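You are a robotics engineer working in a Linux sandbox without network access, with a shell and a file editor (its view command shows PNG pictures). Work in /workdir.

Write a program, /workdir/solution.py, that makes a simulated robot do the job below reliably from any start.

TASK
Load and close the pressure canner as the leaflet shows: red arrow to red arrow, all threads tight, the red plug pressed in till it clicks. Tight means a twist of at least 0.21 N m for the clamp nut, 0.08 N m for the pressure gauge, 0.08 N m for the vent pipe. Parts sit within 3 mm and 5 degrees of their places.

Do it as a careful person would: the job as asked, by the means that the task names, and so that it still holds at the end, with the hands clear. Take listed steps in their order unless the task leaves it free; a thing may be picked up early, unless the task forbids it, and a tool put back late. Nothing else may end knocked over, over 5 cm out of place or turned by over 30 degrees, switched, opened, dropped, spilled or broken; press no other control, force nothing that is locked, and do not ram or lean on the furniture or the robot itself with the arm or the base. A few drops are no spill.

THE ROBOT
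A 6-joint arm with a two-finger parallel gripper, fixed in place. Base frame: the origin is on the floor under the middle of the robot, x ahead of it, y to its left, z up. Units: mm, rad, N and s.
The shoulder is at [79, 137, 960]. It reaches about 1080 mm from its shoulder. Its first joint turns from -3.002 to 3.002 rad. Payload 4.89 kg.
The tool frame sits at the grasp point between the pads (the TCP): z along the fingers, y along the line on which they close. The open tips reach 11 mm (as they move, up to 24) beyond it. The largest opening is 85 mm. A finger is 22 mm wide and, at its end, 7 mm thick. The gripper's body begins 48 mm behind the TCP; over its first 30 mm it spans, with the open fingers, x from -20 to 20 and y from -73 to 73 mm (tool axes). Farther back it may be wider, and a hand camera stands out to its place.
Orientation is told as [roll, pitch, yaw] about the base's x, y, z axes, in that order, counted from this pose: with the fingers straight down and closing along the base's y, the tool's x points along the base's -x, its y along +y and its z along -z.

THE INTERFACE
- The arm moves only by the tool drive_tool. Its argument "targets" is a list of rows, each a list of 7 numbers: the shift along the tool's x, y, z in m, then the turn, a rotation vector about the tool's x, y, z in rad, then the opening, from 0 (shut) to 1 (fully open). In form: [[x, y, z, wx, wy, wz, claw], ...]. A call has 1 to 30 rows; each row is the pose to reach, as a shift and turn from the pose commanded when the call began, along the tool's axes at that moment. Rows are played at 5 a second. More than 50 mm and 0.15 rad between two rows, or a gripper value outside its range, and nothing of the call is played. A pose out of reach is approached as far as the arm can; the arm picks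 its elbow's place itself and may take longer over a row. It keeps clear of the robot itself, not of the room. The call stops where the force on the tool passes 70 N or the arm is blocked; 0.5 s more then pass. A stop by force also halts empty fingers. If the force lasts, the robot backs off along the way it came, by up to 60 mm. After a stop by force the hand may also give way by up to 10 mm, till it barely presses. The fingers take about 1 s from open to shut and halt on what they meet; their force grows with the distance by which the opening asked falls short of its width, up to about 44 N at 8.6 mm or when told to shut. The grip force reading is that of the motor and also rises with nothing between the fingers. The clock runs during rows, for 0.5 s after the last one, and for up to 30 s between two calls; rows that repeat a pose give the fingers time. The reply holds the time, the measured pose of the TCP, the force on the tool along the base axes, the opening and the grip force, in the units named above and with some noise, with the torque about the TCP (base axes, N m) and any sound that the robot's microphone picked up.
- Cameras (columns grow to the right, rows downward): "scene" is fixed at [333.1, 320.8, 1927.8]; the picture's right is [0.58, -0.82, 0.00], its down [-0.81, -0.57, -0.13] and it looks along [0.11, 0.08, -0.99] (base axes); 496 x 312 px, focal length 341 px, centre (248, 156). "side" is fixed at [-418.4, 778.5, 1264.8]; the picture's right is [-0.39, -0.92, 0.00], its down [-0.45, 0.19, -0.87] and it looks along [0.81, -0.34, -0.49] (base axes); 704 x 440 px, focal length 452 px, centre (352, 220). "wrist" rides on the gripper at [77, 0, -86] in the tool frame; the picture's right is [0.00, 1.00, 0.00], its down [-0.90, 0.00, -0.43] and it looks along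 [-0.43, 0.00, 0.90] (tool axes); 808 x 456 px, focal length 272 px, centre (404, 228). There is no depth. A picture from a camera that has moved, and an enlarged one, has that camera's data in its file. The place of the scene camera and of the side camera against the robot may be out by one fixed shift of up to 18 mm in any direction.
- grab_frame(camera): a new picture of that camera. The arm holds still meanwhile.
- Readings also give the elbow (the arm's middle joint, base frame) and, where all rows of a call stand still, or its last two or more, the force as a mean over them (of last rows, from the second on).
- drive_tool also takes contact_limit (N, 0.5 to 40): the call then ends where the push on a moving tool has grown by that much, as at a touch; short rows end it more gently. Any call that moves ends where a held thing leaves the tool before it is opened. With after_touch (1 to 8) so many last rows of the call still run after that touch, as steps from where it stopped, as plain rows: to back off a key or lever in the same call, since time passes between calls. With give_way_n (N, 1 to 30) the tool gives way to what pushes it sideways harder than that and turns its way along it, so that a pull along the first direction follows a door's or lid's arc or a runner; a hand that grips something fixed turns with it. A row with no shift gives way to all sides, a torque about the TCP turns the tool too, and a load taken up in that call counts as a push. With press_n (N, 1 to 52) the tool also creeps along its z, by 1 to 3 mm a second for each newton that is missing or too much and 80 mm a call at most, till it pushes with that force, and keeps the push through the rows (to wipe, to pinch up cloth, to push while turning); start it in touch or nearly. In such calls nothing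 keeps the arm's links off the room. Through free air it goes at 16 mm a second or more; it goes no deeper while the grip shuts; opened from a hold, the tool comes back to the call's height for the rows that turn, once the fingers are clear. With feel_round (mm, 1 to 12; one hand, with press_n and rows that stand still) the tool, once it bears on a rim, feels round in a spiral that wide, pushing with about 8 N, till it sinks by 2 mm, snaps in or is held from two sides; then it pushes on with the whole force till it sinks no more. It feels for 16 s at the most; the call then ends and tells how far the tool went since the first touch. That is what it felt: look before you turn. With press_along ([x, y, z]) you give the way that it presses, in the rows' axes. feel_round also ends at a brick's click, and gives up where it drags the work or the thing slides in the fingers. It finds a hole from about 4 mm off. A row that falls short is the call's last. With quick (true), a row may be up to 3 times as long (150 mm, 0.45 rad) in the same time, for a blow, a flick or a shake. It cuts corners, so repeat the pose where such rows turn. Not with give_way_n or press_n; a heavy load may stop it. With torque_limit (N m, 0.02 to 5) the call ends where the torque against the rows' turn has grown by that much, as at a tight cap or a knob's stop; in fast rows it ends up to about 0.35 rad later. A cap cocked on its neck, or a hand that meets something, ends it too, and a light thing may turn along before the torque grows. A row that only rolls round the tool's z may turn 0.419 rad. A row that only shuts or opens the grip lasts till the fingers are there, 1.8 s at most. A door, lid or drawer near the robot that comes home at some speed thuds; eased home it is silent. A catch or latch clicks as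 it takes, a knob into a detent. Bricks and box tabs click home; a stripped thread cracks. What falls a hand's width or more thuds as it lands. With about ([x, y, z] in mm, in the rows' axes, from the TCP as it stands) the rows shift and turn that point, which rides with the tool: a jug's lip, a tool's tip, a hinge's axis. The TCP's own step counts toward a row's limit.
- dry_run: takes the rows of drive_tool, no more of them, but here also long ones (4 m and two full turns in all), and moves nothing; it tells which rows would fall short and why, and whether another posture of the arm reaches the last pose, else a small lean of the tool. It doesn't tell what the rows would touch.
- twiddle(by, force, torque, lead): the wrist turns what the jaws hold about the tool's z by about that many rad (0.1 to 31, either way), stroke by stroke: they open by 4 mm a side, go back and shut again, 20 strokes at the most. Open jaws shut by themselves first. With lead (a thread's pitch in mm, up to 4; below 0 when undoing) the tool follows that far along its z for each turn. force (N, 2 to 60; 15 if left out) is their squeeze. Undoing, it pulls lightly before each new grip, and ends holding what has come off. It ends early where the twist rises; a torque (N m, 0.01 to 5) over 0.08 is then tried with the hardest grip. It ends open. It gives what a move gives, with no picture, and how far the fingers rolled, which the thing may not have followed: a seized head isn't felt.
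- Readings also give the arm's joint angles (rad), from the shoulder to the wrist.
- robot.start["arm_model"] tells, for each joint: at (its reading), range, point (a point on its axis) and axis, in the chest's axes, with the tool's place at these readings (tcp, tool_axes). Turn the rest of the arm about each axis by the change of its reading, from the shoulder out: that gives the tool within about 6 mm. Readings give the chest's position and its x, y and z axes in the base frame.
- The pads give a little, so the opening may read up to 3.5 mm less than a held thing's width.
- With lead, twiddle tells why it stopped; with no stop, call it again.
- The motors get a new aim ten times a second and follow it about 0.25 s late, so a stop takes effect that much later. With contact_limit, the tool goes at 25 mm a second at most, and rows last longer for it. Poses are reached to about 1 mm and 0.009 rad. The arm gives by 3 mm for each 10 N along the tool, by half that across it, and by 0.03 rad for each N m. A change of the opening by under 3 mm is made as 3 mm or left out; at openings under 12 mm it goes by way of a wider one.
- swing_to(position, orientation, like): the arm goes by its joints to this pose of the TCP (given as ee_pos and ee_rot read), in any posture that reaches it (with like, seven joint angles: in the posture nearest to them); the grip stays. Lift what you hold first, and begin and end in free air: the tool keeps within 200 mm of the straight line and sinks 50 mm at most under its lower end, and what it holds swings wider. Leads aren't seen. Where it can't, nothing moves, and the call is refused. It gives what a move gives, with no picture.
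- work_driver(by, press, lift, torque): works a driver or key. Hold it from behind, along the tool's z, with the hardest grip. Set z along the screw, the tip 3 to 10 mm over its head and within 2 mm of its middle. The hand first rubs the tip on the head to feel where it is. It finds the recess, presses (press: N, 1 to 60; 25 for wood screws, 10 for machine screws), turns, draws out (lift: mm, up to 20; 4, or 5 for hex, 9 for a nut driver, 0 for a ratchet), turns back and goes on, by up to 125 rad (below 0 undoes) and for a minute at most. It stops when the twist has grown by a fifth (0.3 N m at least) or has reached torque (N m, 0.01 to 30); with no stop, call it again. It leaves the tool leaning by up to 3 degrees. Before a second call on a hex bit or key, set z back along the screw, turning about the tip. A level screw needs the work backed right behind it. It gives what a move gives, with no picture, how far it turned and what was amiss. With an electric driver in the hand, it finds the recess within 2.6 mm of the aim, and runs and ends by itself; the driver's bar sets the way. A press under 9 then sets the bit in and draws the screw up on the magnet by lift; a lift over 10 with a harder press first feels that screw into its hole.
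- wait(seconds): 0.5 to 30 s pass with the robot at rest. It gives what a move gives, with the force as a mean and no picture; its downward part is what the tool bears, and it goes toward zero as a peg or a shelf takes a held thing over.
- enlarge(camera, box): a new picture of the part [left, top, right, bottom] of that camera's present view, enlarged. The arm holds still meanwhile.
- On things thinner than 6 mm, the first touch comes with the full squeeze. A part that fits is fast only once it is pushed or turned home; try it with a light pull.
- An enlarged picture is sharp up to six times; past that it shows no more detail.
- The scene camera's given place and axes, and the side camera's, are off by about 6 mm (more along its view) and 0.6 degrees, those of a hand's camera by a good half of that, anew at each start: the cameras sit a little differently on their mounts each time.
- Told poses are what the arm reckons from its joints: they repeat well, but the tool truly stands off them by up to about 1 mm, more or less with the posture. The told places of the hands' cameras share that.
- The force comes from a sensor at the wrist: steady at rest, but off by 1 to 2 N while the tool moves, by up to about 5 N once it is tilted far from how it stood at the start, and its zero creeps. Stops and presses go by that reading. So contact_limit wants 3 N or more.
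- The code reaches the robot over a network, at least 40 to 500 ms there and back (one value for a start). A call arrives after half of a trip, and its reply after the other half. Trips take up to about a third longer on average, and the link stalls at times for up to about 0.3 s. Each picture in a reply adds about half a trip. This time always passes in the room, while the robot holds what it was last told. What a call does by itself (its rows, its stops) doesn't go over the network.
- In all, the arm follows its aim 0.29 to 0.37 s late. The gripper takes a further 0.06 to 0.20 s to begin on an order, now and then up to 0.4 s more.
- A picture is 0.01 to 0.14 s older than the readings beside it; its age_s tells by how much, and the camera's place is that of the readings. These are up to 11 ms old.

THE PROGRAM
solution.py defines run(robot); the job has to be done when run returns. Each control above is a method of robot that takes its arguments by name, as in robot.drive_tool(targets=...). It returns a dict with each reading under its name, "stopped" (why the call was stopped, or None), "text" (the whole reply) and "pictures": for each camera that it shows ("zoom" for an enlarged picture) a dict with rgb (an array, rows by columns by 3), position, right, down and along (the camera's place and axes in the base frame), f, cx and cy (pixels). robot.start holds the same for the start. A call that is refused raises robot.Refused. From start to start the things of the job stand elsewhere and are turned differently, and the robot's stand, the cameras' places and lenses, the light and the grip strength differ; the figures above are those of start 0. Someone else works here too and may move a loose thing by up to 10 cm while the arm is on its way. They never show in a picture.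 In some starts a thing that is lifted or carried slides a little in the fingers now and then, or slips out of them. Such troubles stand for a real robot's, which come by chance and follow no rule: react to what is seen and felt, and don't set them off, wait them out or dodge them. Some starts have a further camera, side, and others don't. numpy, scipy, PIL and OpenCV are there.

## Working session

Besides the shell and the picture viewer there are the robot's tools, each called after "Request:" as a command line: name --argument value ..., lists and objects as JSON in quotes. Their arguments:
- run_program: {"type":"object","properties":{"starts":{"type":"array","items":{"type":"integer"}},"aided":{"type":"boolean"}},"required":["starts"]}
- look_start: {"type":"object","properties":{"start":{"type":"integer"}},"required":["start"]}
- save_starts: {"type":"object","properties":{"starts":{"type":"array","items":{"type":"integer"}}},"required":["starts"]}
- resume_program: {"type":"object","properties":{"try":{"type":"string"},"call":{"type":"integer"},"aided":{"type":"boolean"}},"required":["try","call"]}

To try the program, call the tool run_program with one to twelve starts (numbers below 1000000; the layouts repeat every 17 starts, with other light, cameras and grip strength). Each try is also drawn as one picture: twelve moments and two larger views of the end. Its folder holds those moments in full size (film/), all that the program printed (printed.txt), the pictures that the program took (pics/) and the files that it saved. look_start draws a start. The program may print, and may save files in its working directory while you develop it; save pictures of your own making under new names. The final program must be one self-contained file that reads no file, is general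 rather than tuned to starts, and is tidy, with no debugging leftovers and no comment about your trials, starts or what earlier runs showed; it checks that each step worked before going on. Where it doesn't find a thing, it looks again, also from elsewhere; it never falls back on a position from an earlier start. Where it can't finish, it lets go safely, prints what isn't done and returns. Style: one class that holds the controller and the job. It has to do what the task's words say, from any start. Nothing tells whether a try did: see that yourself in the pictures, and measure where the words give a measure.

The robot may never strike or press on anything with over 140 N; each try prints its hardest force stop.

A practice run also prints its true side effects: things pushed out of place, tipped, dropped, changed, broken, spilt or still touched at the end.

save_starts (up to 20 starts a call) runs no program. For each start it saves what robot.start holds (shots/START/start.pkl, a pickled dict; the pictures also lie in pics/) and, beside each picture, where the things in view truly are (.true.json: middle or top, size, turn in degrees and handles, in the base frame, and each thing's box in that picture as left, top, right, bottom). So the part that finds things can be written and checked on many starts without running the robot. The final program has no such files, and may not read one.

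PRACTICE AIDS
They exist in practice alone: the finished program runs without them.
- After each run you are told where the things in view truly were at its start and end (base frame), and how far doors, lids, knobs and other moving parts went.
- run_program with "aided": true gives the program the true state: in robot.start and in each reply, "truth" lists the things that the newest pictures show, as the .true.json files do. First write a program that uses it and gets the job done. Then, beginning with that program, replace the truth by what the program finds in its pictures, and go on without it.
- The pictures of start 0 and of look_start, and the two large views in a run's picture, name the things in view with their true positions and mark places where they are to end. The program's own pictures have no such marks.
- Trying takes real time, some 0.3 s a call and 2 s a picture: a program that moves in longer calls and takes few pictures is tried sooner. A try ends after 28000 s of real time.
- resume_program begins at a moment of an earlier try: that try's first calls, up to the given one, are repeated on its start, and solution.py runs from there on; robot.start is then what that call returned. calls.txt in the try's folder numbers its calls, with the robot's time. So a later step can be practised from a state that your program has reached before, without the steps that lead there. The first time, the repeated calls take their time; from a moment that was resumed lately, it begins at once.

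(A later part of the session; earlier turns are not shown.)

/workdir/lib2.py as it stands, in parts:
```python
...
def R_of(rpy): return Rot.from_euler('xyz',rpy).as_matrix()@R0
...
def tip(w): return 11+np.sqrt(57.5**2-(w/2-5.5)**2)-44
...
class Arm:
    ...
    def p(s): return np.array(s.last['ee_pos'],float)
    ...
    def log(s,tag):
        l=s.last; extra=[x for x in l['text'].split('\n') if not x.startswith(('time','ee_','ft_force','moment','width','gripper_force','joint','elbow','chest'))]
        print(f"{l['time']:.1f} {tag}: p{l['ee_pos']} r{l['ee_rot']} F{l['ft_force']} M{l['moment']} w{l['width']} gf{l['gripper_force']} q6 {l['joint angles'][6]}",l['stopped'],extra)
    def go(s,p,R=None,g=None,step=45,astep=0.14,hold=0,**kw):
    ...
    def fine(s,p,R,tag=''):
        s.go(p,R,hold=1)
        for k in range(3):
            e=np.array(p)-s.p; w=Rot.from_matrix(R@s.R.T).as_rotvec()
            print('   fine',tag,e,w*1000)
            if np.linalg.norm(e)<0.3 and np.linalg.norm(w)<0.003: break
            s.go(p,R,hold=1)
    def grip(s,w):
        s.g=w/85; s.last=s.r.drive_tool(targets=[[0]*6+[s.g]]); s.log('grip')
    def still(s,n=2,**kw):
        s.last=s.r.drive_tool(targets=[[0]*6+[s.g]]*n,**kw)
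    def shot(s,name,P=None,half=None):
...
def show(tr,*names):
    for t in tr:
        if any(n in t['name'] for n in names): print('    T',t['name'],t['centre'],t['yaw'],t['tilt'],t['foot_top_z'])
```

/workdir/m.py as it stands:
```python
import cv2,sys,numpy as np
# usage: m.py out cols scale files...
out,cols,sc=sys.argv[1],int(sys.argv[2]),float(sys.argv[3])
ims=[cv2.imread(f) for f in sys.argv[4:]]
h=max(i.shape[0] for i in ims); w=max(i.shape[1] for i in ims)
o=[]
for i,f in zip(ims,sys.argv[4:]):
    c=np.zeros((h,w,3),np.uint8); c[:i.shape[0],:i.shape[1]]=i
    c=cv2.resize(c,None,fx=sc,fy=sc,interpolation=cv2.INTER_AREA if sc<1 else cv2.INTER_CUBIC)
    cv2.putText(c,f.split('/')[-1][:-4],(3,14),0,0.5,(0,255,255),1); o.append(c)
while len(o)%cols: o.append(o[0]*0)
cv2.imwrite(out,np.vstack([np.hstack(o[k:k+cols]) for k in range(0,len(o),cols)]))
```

Request:
run_program --starts '[0]' --aided true

```text
start 0: the program ran to its end; ended at 226 s after 146 calls; force stops 0; side effects: canner lid is still touched; picture: runs/004_start0/film.png
truly, at the start (base frame, mm): canner pot middle [514.0, 494.0, 800.0], turned -44.0 degrees; jar rack middle [725.0, 346.0, 779.0], turned -51.0 degrees; small relish jar middle [464.0, 281.0, 770.0], turned -38.0 degrees; small relish jar middle [606.0, 156.0, 770.0], turned 6.0 degrees; small relish jar middle [668.0, 89.0, 770.0], turned -95.0 degrees; small relish jar middle [796.0, 49.0, 770.0], turned -3.0 degrees; canner lid middle [291.0, 680.0, 761.0], turned -49.0 degrees; regulator weight middle [574.0, 697.0, 748.0], turned -154.0 degrees; clamp nut middle [48.0, 745.0, 743.0], turned 107.0 degrees; clamp nut middle [223.0, 535.0, 743.0], turned 115.0 degrees; clamp nut middle [286.0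, 451.0, 743.0], turned -170.0 degrees; clamp nut middle [420.0, 366.0, 743.0], turned 88.0 degrees; pressure gauge middle [926.0, 250.0, 756.0], turned 148.0 degrees; vent pipe middle [732.0, 152.0, 745.0], turned -130.0 degrees; safety plug middle [638.0, 246.0, 746.0], turned 5.0 degrees
truly, at the end (base frame, mm): canner pot middle [514.0, 494.0, 800.0], turned -44.0 degrees; jar rack middle [522.0, 502.0, 785.0], turned -44.0 degrees; small relish jar middle [575.0, 504.0, 781.0], turned -81.0 degrees; small relish jar middle [696.0, 189.0, 770.0], turned 0.0 degrees; small relish jar middle [471.0, 502.0, 781.0], turned -138.0 degrees; small relish jar middle [523.0, 450.0, 781.0], turned 43.0 degrees; canner lid middle [522.0, 503.0, 860.0], turned -44.0 degrees; regulator weight middle [574.0, 697.0, 748.0], turned -154.0 degrees; clamp nut middle [48.0, 745.0, 743.0], turned 107.0 degrees; clamp nut middle [223.0, 535.0, 743.0], turned 115.0 degrees; clamp nut middle [286.0, 451.0, 743.0], turned -170.0 degrees; clamp nut middle [420.0, 366.0, 743.0], turned 88.0 degrees; pressure gauge middle [926.0, 250.0, 756.0], turned 148.0 degrees; vent pipe middle [732.0, 152.0, 745.0], turned -130.0 degrees; safety plug middle [638.0, 246.0, 746.0], turned 5.0 degrees; leaflet middle [804.0, 699.0, 868.0], turned -49.0 degrees
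e row's line, as far along as the tool got ["stopped in row 4: the force on the tool changed by as much as was asked; the commanded pose now lies on the row's line, as far along as the tool got"]
189.2 still: p[522.8, 449.7, 822.4] r[-0.002, 0.0, 1.586] F[1.2, -0.1, -1.1] M[0.02, 0.15, 0.01] w49.1 gf40.9 q6 -1.025 None ['mean force: [0.97, -0.16, -1.68]']
190.6 grip: p[522.8, 449.7, 822.4] r[-0.002, 0.0, 1.586] F[0.9, -0.3, -0.2] M[0.04, 0.12, 0.0] w60.1 gf0.1 q6 -1.025 None ['mean force: [1.1, -0.21, -0.34]']
    T canner pot [514.0, 494.0, 800.0] -44.0 0 [735.0, 866.0]
    T jar rack [522.0, 502.0, 785.0] -44.0 0 [741.0, 829.0]
    T small relish jar [575.0, 504.0, 781.0] -81.0 0 [746.0, 816.0]
    T small relish jar [696.0, 189.0, 770.0] 0.0 0 [735.0, 805.0]
    T small relish jar [471.0, 502.0, 781.0] -138.0 0 [746.0, 816.0]
    T small relish jar [523.0, 450.0, 781.0] 43.0 0 [746.0, 816.0]
   fine  [ 0.2 -0.6 -0.1] [-4.13  1.71  1.58]
   fine  [ 0.1 -0.6 -0.3] [ 1.77 -5.09  1.59]
   fine  [-0.2  0.2 -0.2] [-4.13  1.71  0.58]
205.2 down: p[291.2, 679.5, 792.6] r[-0.007, -0.002, 0.716] F[1.2, -0.1, 0.2] M[0.02, 0.18, 0.01] w69.9 gf0.0 q6 0.344 None []
207.7 grip: p[290.8, 679.8, 792.6] r[-0.005, -0.002, 0.716] F[0.3, -0.1, 2.5] M[-0.5, -0.14, -0.05] w39.6 gf42.3 q6 0.342 None ['mean force: [1.2, -0.23, 0.85]']
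211.0 lift: p[291.1, 679.8, 964.5] r[0.002, -0.002, 0.716] F[1.6, -0.2, -6.4] M[0.02, 0.25, 0.0] w39.6 gf42.6 q6 0.34 None ['mean force: [1.48, 0.06, -6.38]']
   fine  [ 0.27 -0.54 -0.3 ] [ 1.44 -1.39 -1.15]
   fine  [-0.43  0.06  0.  ] [ 1.44 -1.39 -1.15]
   fine  [-0.43 -0.04  0.  ] [ 1.44 -1.39 -1.15]
   fine  [ 0.57 -0.74  0.3 ] [-4.32  5.6   6.85]
   fine  [0.27 0.06 0.3 ] [ 1.44 -1.39 -2.15]
   fine  [-0.63 -0.44 -0.5 ] [ 1.44 -1.39 -2.15]
224.4 lid down: p[522.2, 502.5, 897.4] r[-0.002, -0.004, 0.803] F[1.2, -0.1, -5.6] M[0.01, 0.13, 0.0] w38.4 gf36.5 q6 -0.173 stopped in row 1: the force on the tool changed by as much as was asked; the commanded pose now lies on the row's line, as far along as the tool got ["stopped in row 1: the force on the tool changed by as much as was asked; the commanded pose now lies on the row's line, as far along as the tool got"]
225.8 still: p[522.2, 502.5, 897.4] r[-0.002, -0.002, 0.805] F[1.3, -0.3, -5.9] M[0.04, 0.17, 0.0] w38.4 gf37.1 q6 -0.175 None ['mean force: [1.22, -0.28, -5.74]']
    T canner pot [514.0, 494.0, 800.0] -44.0 0 [735.0, 866.0]
    T canner lid [522.0, 503.0, 860.0] -44.0 0 [833.0, 886.0]
```

```bash
cd /workdir; d=runs/004_start0; sed "s/: the force on the tool changed.*//" $d/printed.txt | cut -c1-190 | head -75; python3 m.py v/a.png 4 0.58 $d/{cal0,cal2,cal4,rack_a,rack_b,rack_d,rack_e,rack_f,jar0_b,jar0_c,jar0_d,jar1_a,jar1_b,jar1_d,jar3_d,jars_in,lid_b,lid_c,lid_d,lid_f}.png
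```

```text
3.9 cal: p[477.6, 455.8, 1052.2] r[0.004, 0.0, 0.8] F[0.4, 0.1, -0.3] M[0.01, 0.05, -0.02] w85.2 gf0.1 q6 -0.19 None ['mean force: [0.87, 0.84, 0.08]']
7.5 cal: p[531.9, 491.3, 1031.1] r[-0.002, 0.204, 2.297] F[0.6, -0.3, -0.3] M[0.0, 0.06, -0.01] w85.2 gf0.1 q6 -1.618 None ['mean force: [0.72, -0.12, -0.47]']
11.2 cal: p[423.4, 399.4, 1010.0] r[0.004, -0.402, 0.803] F[0.3, -0.3, -0.2] M[0.05, 0.06, 0.05] w85.2 gf0.0 q6 -0.251 None ['mean force: [0.53, -0.51, -0.23]']
14.9 cal: p[510.8, 512.3, 1030.7] r[-0.002, 0.197, -0.698] F[1.1, 0.1, 0.4] M[-0.01, 0.13, 0.01] w85.2 gf0.1 q6 1.276 None ['mean force: [0.94, 0.06, 0.67]']
18.4 cal: p[519.2, 499.0, 1032.2] r[-0.004, 0.3, -2.203] F[0.7, -0.3, -0.3] M[0.08, 0.12, 0.03] w85.2 gf0.0 q6 2.806 None ['mean force: [0.84, -0.42, -0.26]']
   fine  [0.3 0.4 0.5] [ 0.    0.   -0.32]
   fine  [-0.5 -0.3 -0.4] [-1.26  1.55 -0.32]
   fine  [0.2 0.1 0.4] [-1.26  1.55 -0.32]
32.8 down: p[725.3, 346.3, 827.0] r[0.0, 0.0, 0.681] F[1.2, 0.3, 0.2] M[-0.05, 0.17, 0.02] w55.2 gf0.1 q6 -0.38 None []
34.5 grip: p[725.3, 346.3, 827.0] r[0.0, 0.0, 0.681] F[1.1, 0.8, 0.5] M[-0.06, 0.19, 0.04] w22.0 gf43.9 q6 -0.38 None ['mean force: [1.18, 0.44, 0.41]']
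38.0 lift: p[725.1, 346.3, 979.4] r[0.0, 0.0, 0.681] F[0.9, 0.4, -2.3] M[-0.05, 0.13, -0.02] w22.0 gf44.6 q6 -0.38 None ['mean force: [0.98, 0.24, -2.2]']
   fine  [ 0.27 -1.24  0.2 ] [-2.19  4.92  6.86]
   fine  [-0.13  1.16 -0.3 ] [ 2.88 -2.78 -2.15]
   fine  [ 0.17 -0.94  0.1 ] [-2.21  4.91 -1.14]
50.7 rack down: p[521.9, 502.4, 833.2] r[0.0, 0.003, 0.804] F[0.3, 0.1, -1.6] M[0.03, 0.01, 0.01] w22.0 gf43.4 q6 -0.175 stopped in row 4
52.1 still: p[522.0, 502.5, 833.4] r[0.0, 0.003, 0.804] F[0.6, 0.1, -2.2] M[-0.02, 0.07, 0.01] w22.0 gf44.5 q6 -0.175 None ['mean force: [0.5, 0.11, -2.08]']
53.6 grip: p[521.9, 502.5, 833.4] r[0.0, 0.003, 0.804] F[0.5, 0.0, 0.2] M[0.02, 0.06, 0.01] w50.1 gf0.0 q6 -0.175 None ['mean force: [0.51, 0.11, -0.18]']
    T canner pot [514.0, 494.0, 800.0] -44.0 0 [735.0, 866.0]
    T jar rack [521.0, 502.0, 785.0] -44.0 0 [741.0, 829.0]
   fine  [0.2 0.7 0.7] [ 2.83 -2.82 -3.6 ]
   fine  [-0.1 -0.3 -0.2] [-2.11  4.96  5.4 ]
   fine  [-0.2 -0.3 -0.3] [ 4.96 -4.94 -5.6 ]
65.4 down: p[463.9, 280.9, 810.3] r[-0.002, -0.002, 0.782] F[0.9, 0.2, 0.1] M[-0.03, 0.15, 0.02] w85.2 gf0.1 q6 -0.45 None []
67.8 grip: p[463.8, 280.8, 810.4] r[0.002, -0.004, 0.787] F[1.3, 0.1, -0.1] M[-0.03, 0.18, 0.02] w48.8 gf42.5 q6 -0.457 None ['mean force: [1.2, 0.14, 0.12]']
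71.2 lift: p[464.0, 281.2, 974.6] r[0.002, 0.002, 0.787] F[1.5, 0.5, -2.3] M[-0.08, 0.22, -0.01] w48.8 gf42.4 q6 -0.456 None ['mean force: [1.52, 0.53, -2.29]']
   fine  [-0.74 -0.33 -0.4 ] [1.97 2.03 1.46]
   fine  [-0.04  0.27  0.3 ] [3.97 2.07 1.46]
   fine  [-0.14  0.27 -0.1 ] [-4.93 -4.08  1.46]
83.5 jar down: p[574.4, 503.7, 821.6] r[0.002, 0.002, 0.023] F[1.0, 0.8, -2.1] M[-0.1, 0.14, 0.0] w48.8 gf42.5 q6 0.564 stopped in row 4
84.9 still: p[574.4, 503.7, 821.9] r[0.002, 0.002, 0.023] F[0.7, 0.9, -2.1] M[-0.14, 0.14, -0.01] w48.8 gf41.7 q6 0.564 None ['mean force: [0.96, 0.73, -2.22]']
86.0 grip: p[574.4, 503.7, 821.9] r[0.002, 0.002, 0.023] F[0.7, 0.8, -0.3] M[-0.11, 0.09, -0.02] w60.1 gf0.1 q6 0.564 None ['mean force: [0.8, 0.71, -0.74]']
   fine  [ 0.  -0.5  0.5] [ 3.54 -0.7  -2.6 ]
   fine  [ 0.  -0.4  0.2] [-5.65  1.43  5.39]
   fine  [ 0.2  0.5 -0.3] [ 2.83  0.   -1.6 ]
98.1 down: p[606.0, 156.5, 811.0] r[-0.002, 0.002, 0.787] F[1.0, 0.4, 0.1] M[-0.05, 0.14, -0.01] w84.8 gf0.1 q6 -0.745 None []
100.3 grip: p[605.9, 156.5, 810.9] r[-0.002, 0.002, 0.787] F[0.8, 0.3, 0.3] M[-0.03, 0.11, -0.01] w0.0 gf32.6 q6 -0.745 None ['mean force: [0.81, 0.27, 0.07]']
103.6 lift: p[605.7, 155.3, 974.5] r[0.005, -0.002, 0.779] F[1.3, 0.1, -0.5] M[-0.05, 0.2, -0.01] w0.0 gf32.4 q6 -0.742 None ['mean force: [1.26, 0.08, -0.49]']
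   fine  [ 1.56  0.45 -0.6 ] [-2.04  1.96 -3.75]
   fine  [-0.64  0.25  0.3 ] [-1.04  1.98 -1.75]
   fine  [-0.74  0.15  0.3 ] [ 0.05 -3.    3.25]
116.8 jar down: p[521.6, 554.8, 812.7] r[-0.005, 0.004, 1.592] F[1.2, 0.3, -0.1] M[-0.04, 0.16, -0.01] w0.0 gf32.5 q6 -0.899 None []
118.2 still: p[521.6, 554.8, 812.6] r[-0.005, 0.004, 1.592] F[1.1, 0.3, -0.1] M[-0.03, 0.16, 0.0] w0.0 gf32.7 q6 -0.899 None ['mean force: [1.08, 0.15, -0.12]']
120.0 grip: p[521.6, 554.8, 812.6] r[-0.005, 0.004, 1.592] F[1.2, 0.2, -0.2] M[-0.04, 0.16, 0.01] w60.5 gf0.1 q6 -0.899 None ['mean force: [1.06, 0.14, -0.12]']
   fine  [0.5 0.3 0.2] [-0.7  -4.95 -1.6 ]
   fine  [-0.4 -0.4  0. ] [-0.7  -4.95 -1.6 ]
   fine  [0.5 0.3 0. ] [0.01 4.24 5.4 ]
132.6 down: p[667.7, 89.8, 810.9] r[-0.004, 0.002, 0.785] F[0.5, 0.2, 0.1] M[-0.04, 0.05, 0.02] w85.2 gf0.0 q6 -0.859 None []
135.1 grip: p[667.8, 89.8, 811.1] r[0.002, 0.0, 0.787] F[0.3, 0.4, 0.3] M[-0.03, 0.07, -0.02] w49.1 gf43.0 q6 -0.86 None ['mean force: [0.49, 0.27, 0.34]']
138.4 lift: p[668.2, 89.0, 975.2] r[0.002, 0.0, 0.787] F[1.2, 0.4, -2.4] M[-0.05, 0.18, -0.02] w49.1 gf42.1 q6 -0.86 None ['mean force: [1.1, 0.34, -2.38]']
   fine  [-2.23 -0.75  1.1 ] [2.   0.03 5.45]
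   fine  [ 0.07 -0.45  0.3 ] [ 2.    0.04 -3.55]
   fine  [-0.83  0.35 -0.2 ] [2.   0.03 5.45]
151.8 jar down: p[470.4, 502.1, 822.3] r[0.002, -0.002, 0.021] F[1.2, 0.5, -1.8] M[-0.09, 0.18, 0.01] w49.1 gf43.2 q6 0.656 stopped in row 4
153.2 still: p[470.5, 502.1, 822.5] r[0.002, -0.002, 0.021] F[1.4, 0.7, -2.0] M[-0.11, 0.21, 0.01] w49.1 gf42.7 q6 0.656 None ['mean force: [1.25, 0.68, -1.82]']
154.5 grip: p[470.5, 502.1, 822.5] r[0.002, -0.002, 0.021] F[1.5, 0.3, 0.1] M[-0.06, 0.25, 0.0] w60.5 gf0.0 q6 0.656 None ['mean force: [1.35, 0.47, -0.33]']
   fine  [ 0.4  1.1 -0.3] [ 1.41 -1.42  1.4 ]
   fine  [-0.5 -0.6 -0.3] [ 1.41 -1.42  1.4 ]
   fine  [-0.4  0.6  0.7] [-4.26  5.64 -6.6 ]
169.4 down: p[795.9, 49.2, 811.4] r[0.0, 0.002, 0.784] F[1.0, 0.1, 0.0] M[-0.01, 0.14, 0.01] w85.2 gf0.1 q6 -0.899 None []
171.2 grip: p[796.0, 49.0, 811.5] r[-0.002, 0.002, 0.784] F[1.0, 0.3, 0.3] M[-0.05, 0.14, 0.01] w49.1 gf40.9 q6 -0.901 None ['mean force: [1.01, 0.27, 0.29]']
174.5 lift: p[796.5, 48.4, 974.1] r[0.005, -0.002, 0.783] F[1.6, 0.1, -2.0] M[-0.01, 0.21, 0.01] w49.1 gf41.3 q6 -0.902 None ['mean force: [1.49, 0.02, -2.08]']
   fine  [2.17 0.57 0.1 ] [ 0.04 -2.   -3.75]
   fine  [-0.53  0.37 -0.4 ] [ 2.    0.04 -3.75]
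   fine  [ 0.17 -0.53  0.3 ] [ 2.03 -1.97  5.25]
187.9 jar down: p[523.4, 450.3, 822.5] r[-0.002, 0.0, 1.586] F[0.8, -0.2, -2.1] M[0.03, 0.1, 0.01] w49.1 gf41.0 q6 -1.025 stopped in row 4
189.2 still: p[522.8, 449.7, 822.4] r[-0.002, 0.0, 1.586] F[1.2, -0.1, -1.1] M[0.02, 0.15, 0.01] w49.1 gf40.9 q6 -1.025 None ['mean force: [0.97, -0.16, -1.68]']
190.6 grip: p[522.8, 449.7, 822.4] r[-0.002, 0.0, 1.586] F[0.9, -0.3, -0.2] M[0.04, 0.12, 0.0] w60.1 gf0.1 q6 -1.025 None ['mean force: [1.1, -0.21, -0.34]']
    T canner pot [514.0, 494.0, 800.0] -44.0 0 [735.0, 866.0]
    T jar rack [522.0, 502.0, 785.0] -44.0 0 [741.0, 829.0]
    T small relish jar [575.0, 504.0, 781.0] -81.0 0 [746.0, 816.0]
    T small relish jar [696.0, 189.0, 770.0] 0.0 0 [735.0, 805.0]
    T small relish jar [471.0, 502.0, 781.0] -138.0 0 [746.0, 816.0]
    T small relish jar [523.0, 450.0, 781.0] 43.0 0 [746.0, 816.0]
   fine  [ 0.2 -0.6 -0.1] [-4.13  1.71  1.58]
   fine  [ 0.1 -0.6 -0.3] [ 1.77 -5.09  1.59]
```

View /workdir/v/a.png

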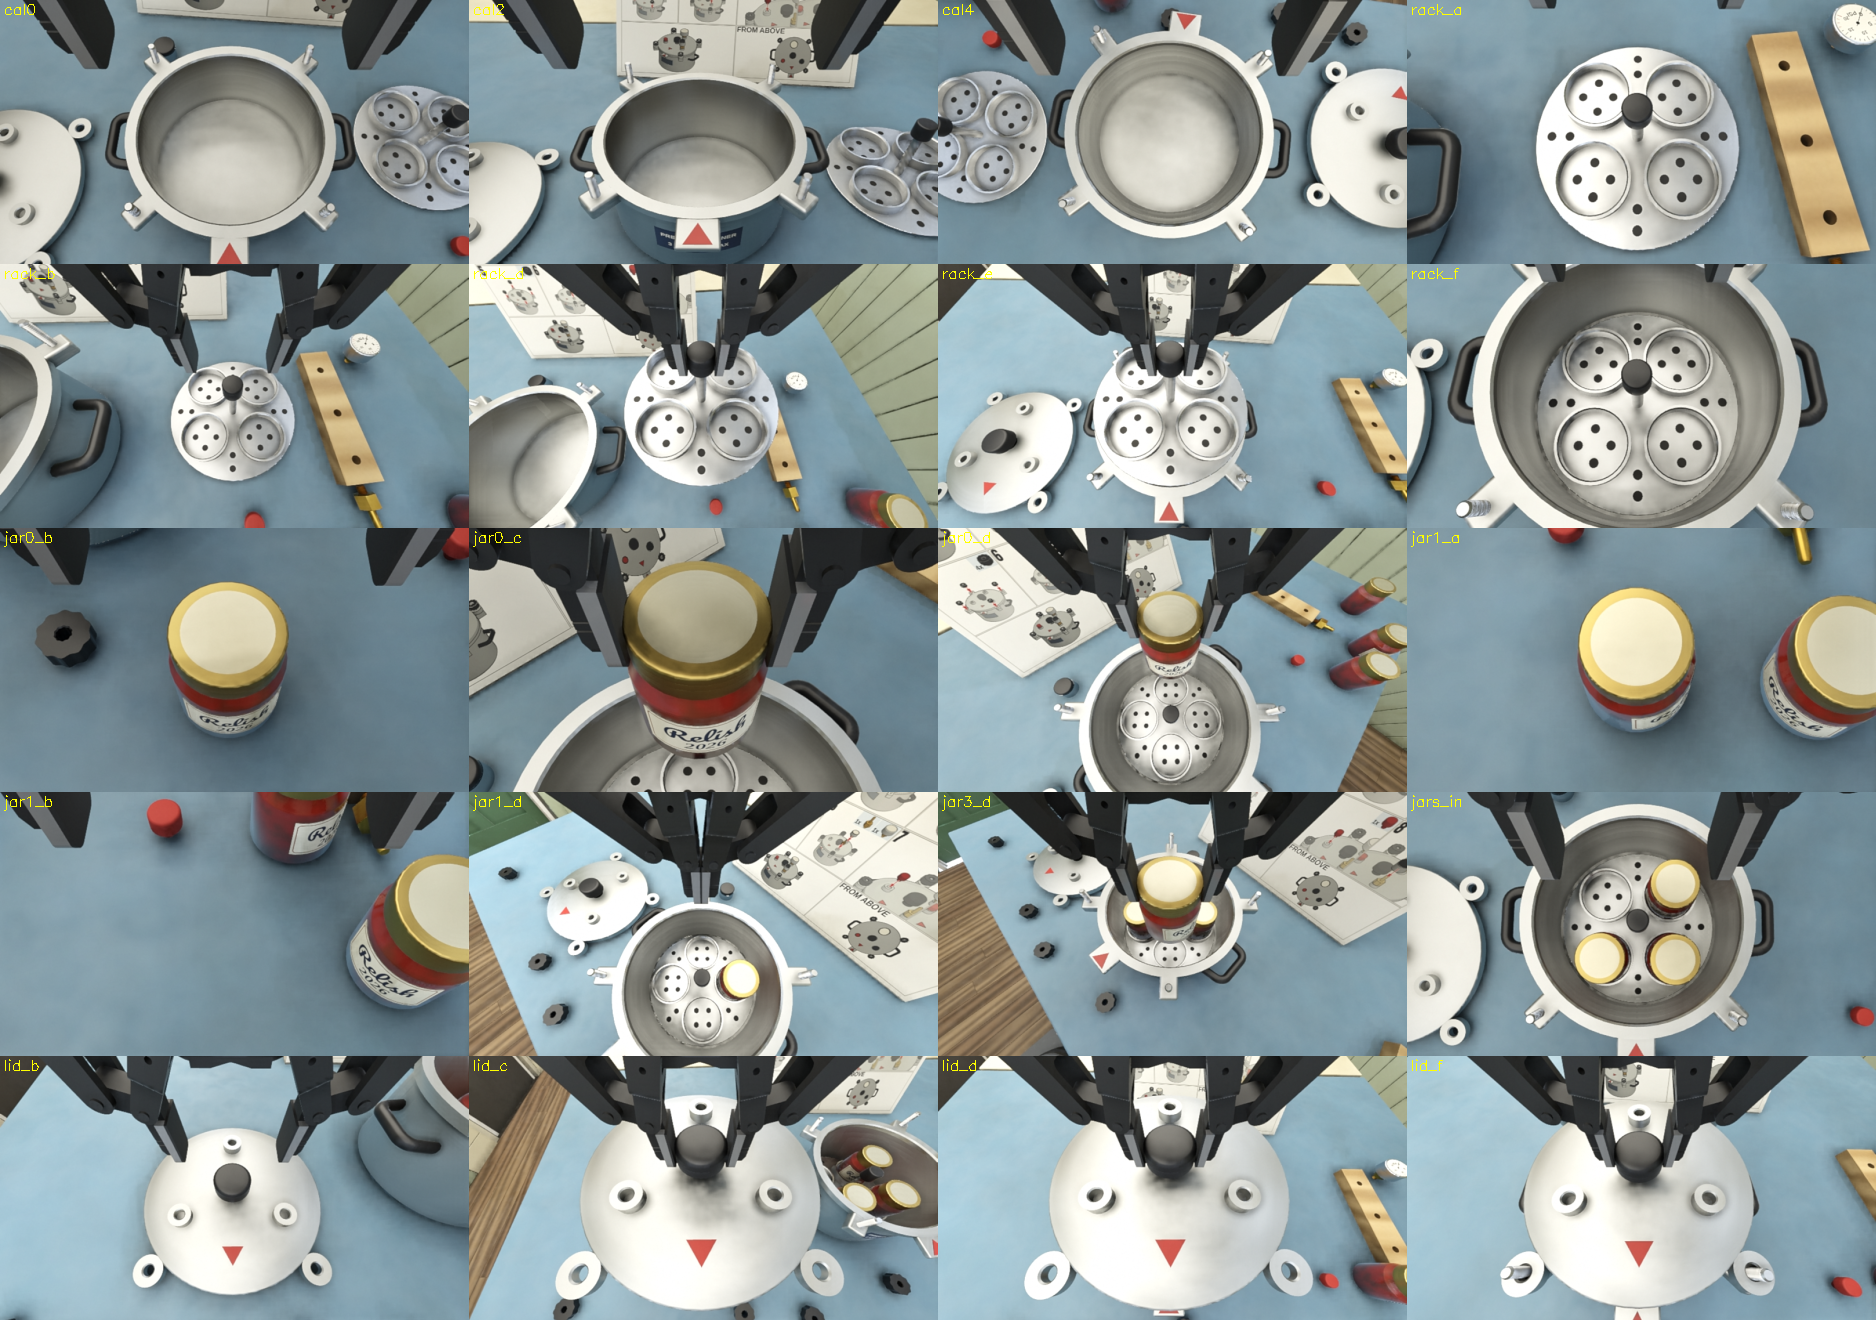

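```bash
cd /workdir; tail -2 runs/004_start0/calls.txt; cat lib2.py > solution.py; cat >> solution.py <<'E'
def run(robot):
    a=Arm(robot); a.g=0
    pc=np.array([522.2,502.5,T]); py=np.radians(-44)
    a.grip(60); a.go(a.p+[0,0,80]); 
    a.shot('lid_on')
    for k,(n,ang) in enumerate((((420,366),-np.pi/4),((286,451),-3*np.pi/4))):
        R=R_of([0,0,0.8]); nc=np.array([*n,T])
        a.go(nc+[0,0,240],R,g=50/85); a.go(nc+[0,0,70],R,hold=1); show(a.shot(f'nut{k}_a',nc+[0,0,10],30)['truth'],'nut')
        a.go(nc+[0,0,27],R,contact_limit=6); a.grip(0); a.go(nc+[0,0,200],R); 
        t=pc+119.5*np.array([np.cos(py+ang),np.sin(py+ang),0])
        a.go(t+[0,0,200],R); a.fine(t+[0,0,131+27+10],R); a.shot(f'nut{k}_b',a.p-[0,0,25],35)
        a.go(t+[0,0,135],R,contact_limit=5,step=3); a.log('touch'); show(a.shot(f'nut{k}_c',a.p-[0,0,25],35)['truth'],'nut')
        if k==1:
            a.still(3,press_n=8,feel_round=3); a.log('feel')
        for i in range(4):
            a.last=robot.twiddle(by=6.28 if i==0 else 25,force=15,torque=0.3,lead=1.5); a.g=a.last['width']/85; a.log('twiddle')
            show(a.shot(f'nut{k}_d{i}',a.p-[0,0,25],35)['truth'],'nut')
        a.grip(55); a.go(a.p+[0,0,70])
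E
```

```text
145 225.8 s drive_tool
146 225.9 s grab_frame
```

Request:
resume_program --try "runs/004_start0" --call 146 --aided true

```text
start 0: the program ran to its end; ended at 660 s after 52 calls; force stops 0; side effects: none; picture: runs/005_start0/film.png
truly, at the start (base frame, mm): canner pot middle [514.0, 494.0, 800.0], turned -44.0 degrees; jar rack middle [725.0, 346.0, 779.0], turned -51.0 degrees; small relish jar middle [464.0, 281.0, 770.0], turned -38.0 degrees; small relish jar middle [606.0, 156.0, 770.0], turned 6.0 degrees; small relish jar middle [668.0, 89.0, 770.0], turned -95.0 degrees; small relish jar middle [796.0, 49.0, 770.0], turned -3.0 degrees; canner lid middle [291.0, 680.0, 761.0], turned -49.0 degrees; regulator weight middle [574.0, 697.0, 748.0], turned -154.0 degrees; clamp nut middle [48.0, 745.0, 743.0], turned 107.0 degrees; clamp nut middle [223.0, 535.0, 743.0], turned 115.0 degrees; clamp nut middle [286.0, 451.0, 743.0], turned -170.0 degrees; clamp nut middle [420.0, 366.0, 743.0], turned 88.0 degrees; pressure gauge middle [926.0, 250.0, 756.0], turned 148.0 degrees; vent pipe middle [732.0, 152.0, 745.0], turned -130.0 degrees; safety plug middle [638.0, 246.0, 746.0], turned 5.0 degrees
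truly, at the end (base frame, mm): canner pot middle [513.0, 494.0, 800.0], turned -44.0 degrees; jar rack middle [521.0, 502.0, 785.0], turned -43.0 degrees; small relish jar middle [574.0, 504.0, 781.0], turned -81.0 degrees; small relish jar middle [696.0, 189.0, 770.0], turned 0.0 degrees; small relish jar middle [470.0, 501.0, 781.0], turned -138.0 degrees; small relish jar middle [522.0, 450.0, 781.0], turned 43.0 degrees; canner lid middle [522.0, 503.0, 859.0], turned -43.0 degrees; regulator weight middle [574.0, 697.0, 748.0], turned -154.0 degrees; clamp nut middle [48.0, 745.0, 743.0], turned 107.0 degrees; clamp nut middle [223.0, 535.0, 743.0], turned 115.0 degrees; clamp nut middle [402.0, 500.0, 858.0], turned 165.0 degrees; clamp nut middle [524.0, 383.0, 858.0], turned -125.0 degrees; pressure gauge middle [926.0, 250.0, 756.0], turned 148.0 degrees; vent pipe middle [732.0, 152.0, 745.0], turned -130.0 degrees; safety plug middle [638.0, 246.0, 746.0], turned 5.0 degrees
30.0 gf44.0 q6 -0.047 stopped in row 3: it sank and bears again, or is held from two sides; the commanded pose is now the measured one ['mean force: [0.7, 0.06, 7.89]', 'the tool went since the first touch: [-0.9, -1.2, 0.0]', 'stopped in row 3: it sank and bears again, or is held from two sides; the commanded pose is now the measured one']
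496.8 twiddle: p[402.1, 499.7, 883.2] r[-0.007, -0.021, 0.805] F[1.5, -0.2, 0.5] M[0.04, 0.21, 0.02] w45.2 gf0.0 q6 -0.054 None ['mean force: [1.32, -0.11, 0.56]', 'fingers rolled: 6.283', 'strokes: 4']
    T clamp nut [48.0, 745.0, 743.0] 107.0 0 [735.0, 752.0]
    T clamp nut [223.0, 535.0, 743.0] 115.0 0 [735.0, 752.0]
    T clamp nut [402.0, 500.0, 865.0] -170.0 0 [856.0, 873.0]
    T clamp nut [524.0, 383.0, 858.0] -126.0 0 [850.0, 867.0]
568.6 twiddle: p[402.4, 499.3, 880.3] r[0.016, 0.017, -1.813] F[0.8, 0.6, 0.8] M[-0.09, 0.1, 0.0] w45.2 gf0.2 q6 2.56 None ['mean force: [0.78, 0.39, 0.66]', 'fingers rolled: 18.326', 'strokes: 7']
    T clamp nut [48.0, 745.0, 743.0] 107.0 0 [735.0, 752.0]
    T clamp nut [223.0, 535.0, 743.0] 115.0 0 [735.0, 752.0]
    T clamp nut [402.0, 500.0, 861.0] -140.0 0 [853.0, 870.0]
    T clamp nut [524.0, 383.0, 858.0] -125.0 0 [850.0, 867.0]
643.5 twiddle: p[402.1, 499.8, 877.2] r[-0.007, -0.03, 0.415] F[0.7, 0.3, 0.2] M[-0.02, 0.1, -0.02] w45.2 gf0.1 q6 0.339 the twist at the wrist rose to the torque asked for ['mean force: [0.59, 0.28, 0.34]', 'fingers rolled: 12.915', 'strokes: 7', 'stopped: the twist at the wrist rose to the torque asked for']
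    T clamp nut [48.0, 745.0, 743.0] 107.0 0 [735.0, 752.0]
    T clamp nut [223.0, 535.0, 743.0] 115.0 0 [735.0, 752.0]
    T clamp nut [402.0, 500.0, 858.0] 167.0 0 [850.0, 867.0]
    T clamp nut [524.0, 383.0, 858.0] -125.0 0 [850.0, 867.0]
657.0 twiddle: p[402.1, 499.6, 877.1] r[-0.002, -0.03, 0.393] F[1.1, 0.1, 0.5] M[-0.03, 0.16, -0.02] w45.2 gf0.0 q6 0.36 the twist at the wrist rose to the torque asked for ['mean force: [0.97, 0.1, 0.52]', 'fingers rolled: 0.0', 'strokes: 2', 'stopped: the twist at the wrist rose to the torque asked for']
    T clamp nut [48.0, 745.0, 743.0] 107.0 0 [735.0, 752.0]
    T clamp nut [223.0, 535.0, 743.0] 115.0 0 [735.0, 752.0]
    T clamp nut [402.0, 500.0, 858.0] 165.0 0 [850.0, 867.0]
    T clamp nut [524.0, 383.0, 858.0] -125.0 0 [850.0, 867.0]
658.5 grip: p[402.0, 499.6, 877.1] r[-0.002, -0.03, 0.393] F[0.8, 0.1, 0.6] M[-0.03, 0.13, -0.02] w55.2 gf0.2 q6 0.36 None ['mean force: [1.07, 0.15, 0.51]']
```

```bash
cd /workdir; d=runs/005_start0; grep -v "743.0" $d/printed.txt | sed "s/: the force on the tool changed.*//" | cut -c1-290 | head -30; tail -4 $d/calls.txt;  python3 m.py v/a.png 3 0.7 $d/{lid_on,nut0_a,nut0_b,nut0_c,nut0_d0,nut0_d3}.png
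```

```text
227.3 grip: p[522.5, 502.5, 897.4] r[-0.002, -0.002, 0.804] F[1.9, -0.3, 0.5] M[0.04, 0.28, -0.01] w60.8 gf0.1 q6 -0.175 None ['mean force: [1.74, -0.22, -0.48]']
236.2 grip: p[420.0, 365.9, 762.3] r[0.002, 0.005, 0.796] F[2.0, 0.2, 0.6] M[-0.06, 0.28, 0.03] w31.2 gf44.2 q6 -0.265 None ['mean force: [1.99, 0.27, 0.6]']
   fine  [-0.61 -0.08 -0.1 ] [-1.46  2.81 -1.  ]
   fine  [ 0.29  0.42 -0.1 ] [ 4.29 -4.2   8.  ]
   fine  [ 0.09 -0.28  0.  ] [-2.2   4.92 -0.99]
245.8 touch: p[524.1, 383.5, 891.5] r[0.002, 0.005, 0.801] F[-0.1, -0.3, 0.5] M[0.03, 0.17, 0.01] w31.2 gf44.4 q6 -0.335 stopped in row 7
    T clamp nut [524.0, 384.0, 873.0] 88.0 0 [864.0, 881.0]
277.0 twiddle: p[523.8, 383.6, 890.7] r[0.003, -0.004, 0.81] F[1.3, 0.1, 0.0] M[0.0, 0.19, -0.01] w46.4 gf0.0 q6 -0.346 None ['mean force: [1.4, 0.03, 0.2]', 'fingers rolled: 6.283', 'strokes: 4']
    T clamp nut [524.0, 384.0, 865.0] 85.0 0 [857.0, 874.0]
347.6 twiddle: p[523.3, 383.5, 888.6] r[0.012, 0.007, -2.15] F[1.0, -0.3, 0.7] M[0.04, 0.15, 0.0] w45.2 gf0.1 q6 2.62 None ['mean force: [1.0, -0.04, 0.69]', 'fingers rolled: 18.675', 'strokes: 7']
    T clamp nut [524.0, 384.0, 862.0] 94.0 0 [853.0, 870.0]
413.9 twiddle: p[523.6, 383.5, 887.3] r[-0.01, 0.007, -2.138] F[1.2, -0.3, 0.6] M[0.03, 0.18, -0.01] w45.2 gf0.0 q6 2.601 None ['mean force: [1.28, -0.2, 0.49]', 'fingers rolled: 15.708', 'strokes: 6']
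    T clamp nut [523.0, 384.0, 858.0] -86.0 0 [850.0, 867.0]
439.3 twiddle: p[523.8, 383.4, 888.0] r[0.017, 0.0, 1.364] F[1.2, -0.2, 1.0] M[0.01, 0.17, -0.03] w45.2 gf0.1 q6 -0.902 the twist at the wrist rose to the torque asked for ['mean force: [1.28, -0.03, 1.0]', 'fingers rolled: 0.454', 'strokes: 2', 'stopped: the twist at the wrist rose to the
    T clamp nut [523.0, 384.0, 858.0] -126.0 0 [850.0, 867.0]
440.8 grip: p[523.8, 383.4, 888.0] r[0.017, 0.0, 1.364] F[1.2, -0.1, 0.9] M[0.0, 0.17, -0.04] w55.2 gf0.0 q6 -0.902 None ['mean force: [1.26, -0.05, 0.98]']
    T clamp nut [523.0, 384.0, 858.0] -126.0 0 [850.0, 867.0]
449.9 grip: p[286.1, 451.5, 761.9] r[0.0, 0.0, 0.805] F[1.0, -0.2, 0.8] M[0.04, 0.14, -0.01] w30.0 gf44.0 q6 0.033 None ['mean force: [1.14, -0.23, 0.65]']
   fine  [-0.18  0.31 -0.8 ] [ 2.19 -4.92  2.  ]
   fine  [0.22 0.31 0.5 ] [4.84 7.84 2.01]
   fine  [ 0.52 -0.29  0.5 ] [-2.15  2.09  2.  ]
460.2 touch: p[403.1, 500.7, 884.5] r[-0.002, -0.002, 0.798] F[1.2, 0.5, 0.9] M[-0.07, 0.13, 0.0] w30.0 gf44.2 q6 -0.049 stopped in row 9
    T clamp nut [403.0, 501.0, 866.0] -170.0 0 [857.0, 874.0]
    T clamp nut [524.0, 383.0, 858.0] -126.0 0 [850.0, 867.0]
465.8 feel: p[402.0, 499.4, 884.3] r[0.0, -0.01, 0.794] F[2.5, 0.5, 1.4] M[0.08, 0.12, -0.02] w30.0 gf44.0 q6 -0.047 stopped in row 3: it sank and bears again, or is held from two sides; the commanded pose is now the measured one ['mean force: [0.7, 0.06, 7.89]', 'the tool went since the f
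496.8 twiddle: p[402.1, 499.7, 883.2] r[-0.007, -0.021, 0.805] F[1.5, -0.2, 0.5] M[0.04, 0.21, 0.02] w45.2 gf0.0 q6 -0.054 None ['mean force: [1.32, -0.11, 0.56]', 'fingers rolled: 6.283', 'strokes: 4']
    T clamp nut [402.0, 500.0, 865.0] -170.0 0 [856.0, 873.0]
    T clamp nut [524.0, 383.0, 858.0] -126.0 0 [850.0, 867.0]
568.6 twiddle: p[402.4, 499.3, 880.3] r[0.016, 0.017, -1.813] F[0.8, 0.6, 0.8] M[-0.09, 0.1, 0.0] w45.2 gf0.2 q6 2.56 None ['mean force: [0.78, 0.39, 0.66]', 'fingers rolled: 18.326', 'strokes: 7']
    T clamp nut [402.0, 500.0, 861.0] -140.0 0 [853.0, 870.0]
195 657.0 s twiddle
196 657.0 s enlarge
197 658.5 s drive_tool
198 659.6 s drive_tool
```

View /workdir/v/a.png

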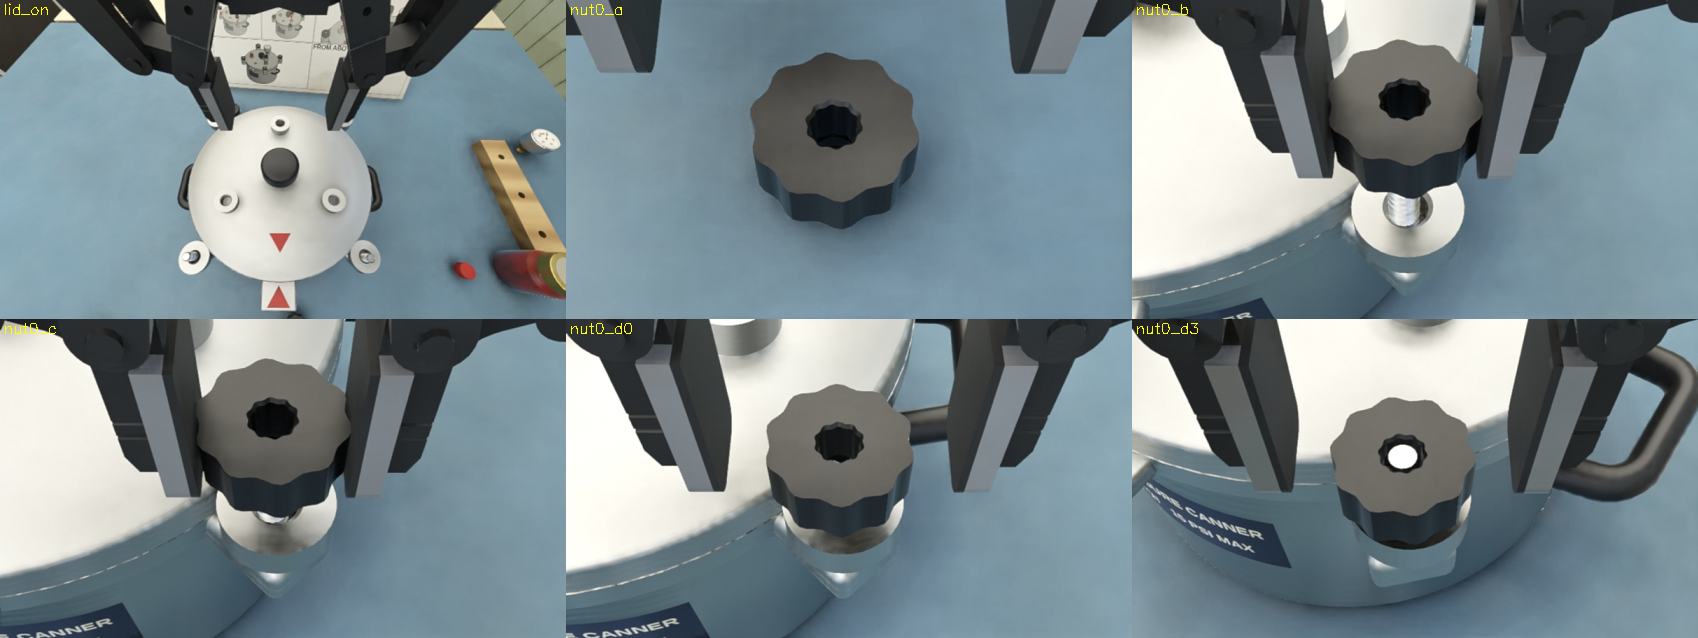

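```bash
cd /workdir; cat lib2.py > solution.py; cat >> solution.py <<'E'
def screw(a,t,w,lim,lead,names,gf=3.0,n=9):
    r=a.r
    for i in range(n):
        q=a.last['joint angles'][6]; yaw=a.last['ee_rot'][2]; back=-2.85-q; m=int(np.ceil(abs(back)/0.41))
        z=a.p[2]; a.go([t[0],t[1],z],R_of([0,0,yaw]),g=(w+9)/85)
        rows=[[0,0,0,0,0,back*k/m,(w+9)/85] for k in range(1,m+1)]
        rows.append(rows[-1]); rows.append(rows[-1][:6]+[(w-gf)/85])
        a.last=r.drive_tool(targets=rows); a.g=(w-gf)/85; a.log('regrip')
        rows=[[0,0,lead*5.7/6.283*k/14/1000,0,0,5.7*k/14,a.g] for k in range(1,15)]
        a.last=r.drive_tool(targets=rows,torque_limit=lim); a.log('turn'); st=a.last['stopped']
        if st: break
    show(a.shot(names[0]+'_s',a.p-[0,0,25],35)['truth'],*names)
    for k in range(5):
        a.last=r.drive_tool(targets=[[0,0,0,0,0,0.08,0]]*2); a.g=0; a.log('more')
        if abs(a.last['moment'][2])>lim*2.2: break
    a.grip(w+10)
    show(a.shot(names[0]+'_t',a.p-[0,0,25],35)['truth'],*names)
def run(robot):
    a=Arm(robot); a.g=0
    pc=np.array([522.2,502.5,T]); py=np.radians(-44)
    at=lambda r,d:pc+r*np.array([np.cos(py+np.radians(d)),np.sin(py+np.radians(d)),0])
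    a.grip(60); a.go(a.p+[0,0,80]); 
    R=R_of([0,0,0.8]); nc=np.array([420,366,T])
    a.go(nc+[0,0,240],R,g=50/85); a.go(nc+[0,0,27],R); a.grip(0); a.go(nc+[0,0,200],R); 
    t=at(119.5,-45)
    a.go(t+[0,0,200],R); a.go(t+[0,0,131+27+5],R)
    a.still(3,press_n=8,feel_round=3); a.log('feel'); t=a.p
    screw(a,t,31,0.15,1.25,['nut'])
    a.go(a.p+[0,0,90],R_of([0,0,a.last['ee_rot'][2]])); a.go([600,300,980],R_of([0,0,-0.5]))
    # pipe
    ax=np.array([np.cos(np.radians(-130)),np.sin(np.radians(-130)),0]); hx=np.array([732,152,745.5])-6.5*ax
    R=R_of([0,np.pi/4,np.radians(-130)]); off=R[:,0]*4.5+R[:,2]*(4.5-tip(24))+ax*1.5; g=hx+off
    a.go([700,120,980],R_of([0,0,-2.2]),g=40/85); a.go(g+[0,0,170],R); a.shot('pipe_a'); a.go(g+[0,0,45],R); a.shot('pipe_b',hx,35)
    a.go(g,R,contact_limit=5); a.log('pipe down'); a.grip(0); a.shot('pipe_c',hx,35); a.go(g+[0,0,200],R); a.log('lifted'); show(a.shot('pipe_d',a.p-off,35)['truth'],'pipe')
    hin=R.T@(-off-15.5*ax)
    a.go([620,300,1000],R_of([0,0,-0.5])); R=R_of([0,-np.pi/4,np.radians(70)]); t=at(64,-30)
    a.go(t+[0,0,200]-R@hin,R); a.go(t+[0,0,131+10]-R@hin,R,hold=1); show(a.shot('pipe_e',t+[0,0,150],40)['truth'],'pipe','lid')
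    a.still(3,press_n=6,feel_round=4,press_along=list(R.T@[0,0,-1])); a.log('feel'); show(a.shot('pipe_f',t+[0,0,150],40)['truth'],'pipe')
    a.grip(40); show(a.shot('pipe_g',t+[0,0,150],40)['truth'],'pipe'); a.go(a.p-R[:,2]*50); R=R_of([0,0,0.8]); a.go(t+[0,0,230],R); show(a.shot('pipe_h',t+[0,0,150],40)['truth'],'pipe')
    a.go(t+[0,0,131+6+24],R,contact_limit=5); a.log('at pipe')
    screw(a,t,23,0.06,1.25,['pipe'],gf=4)
    a.go(a.p+[0,0,90],R_of([0,0,a.last['ee_rot'][2]]))
    # gauge
    R=R_of([0,0,0.3]); nc=np.array([926,250,T])
    a.go([800,250,960],R,g=65/85); a.go(nc+[0,0,90],R); show(a.shot('gauge_a',nc+[0,0,30],40)['truth'],'gauge'); a.go(nc+[0,0,45],R,contact_limit=5); a.grip(0); a.go(nc+[0,0,120],R); a.go([800,250,980],R)
    t=at(64,90); R=R_of([0,0,0.8]); a.go(t+[0,0,240],R); a.go(t+[0,0,131+45+6],R,hold=1); show(a.shot('gauge_b',a.p-[0,0,25],40)['truth'],'gauge')
    a.still(3,press_n=6,feel_round=4); a.log('feel'); show(a.shot('gauge_c',a.p-[0,0,25],40)['truth'],'gauge'); t=a.p
    screw(a,t,44,0.06,1.25,['gauge'])
    a.go(a.p+[0,0,90],R_of([0,0,a.last['ee_rot'][2]]))
    # plug
    R=R_of([0,0,0.8]); nc=np.array([638,246,T])
    a.go(nc+[0,0,240],R,g=40/85); a.go(nc+[0,0,75],R); show(a.shot('plug_a',nc+[0,0,15],30)['truth'],'plug'); a.go(nc+[0,0,33],R,contact_limit=5); a.grip(0); a.go(nc+[0,0,240],R)
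    t=at(64,210); a.go(t+[0,0,240],R); a.go(t+[0,0,131+33+6],R,hold=1); show(a.shot('plug_b',a.p-[0,0,25],30)['truth'],'plug')
    a.still(3,press_n=25,feel_round=3); a.log('feel'); show(a.shot('plug_c',a.p-[0,0,25],30)['truth'],'plug'); a.grip(40); show(a.shot('plug_d',a.p-[0,0,25],30)['truth'],'plug'); a.go(a.p+[0,0,90])
    # weight
    R=R_of([0,0,-0.8]); nc=np.array([574,697,T])
    a.go(nc+[0,0,240],R,g=50/85); a.go(nc+[0,0,85],R); show(a.shot('weight_a',nc+[0,0,15],30)['truth'],'weight'); a.go(nc+[0,0,30],R,contact_limit=5); a.grip(0); a.go(nc+[0,0,240],R)
    t=at(64,-30); R=R_of([0,0,0.8]); a.go(t+[0,0,240],R); a.go(t+[0,0,131+36+30+6],R,hold=1); show(a.shot('weight_b',a.p-[0,0,25],30)['truth'],'weight','pipe')
    a.still(3,press_n=6,feel_round=3); a.log('feel'); show(a.shot('weight_c',a.p-[0,0,25],30)['truth'],'weight'); a.grip(50); a.go(a.p+[0,0,90]); show(a.shot('end')['truth'],'')
E
```

```text
(no output)
```

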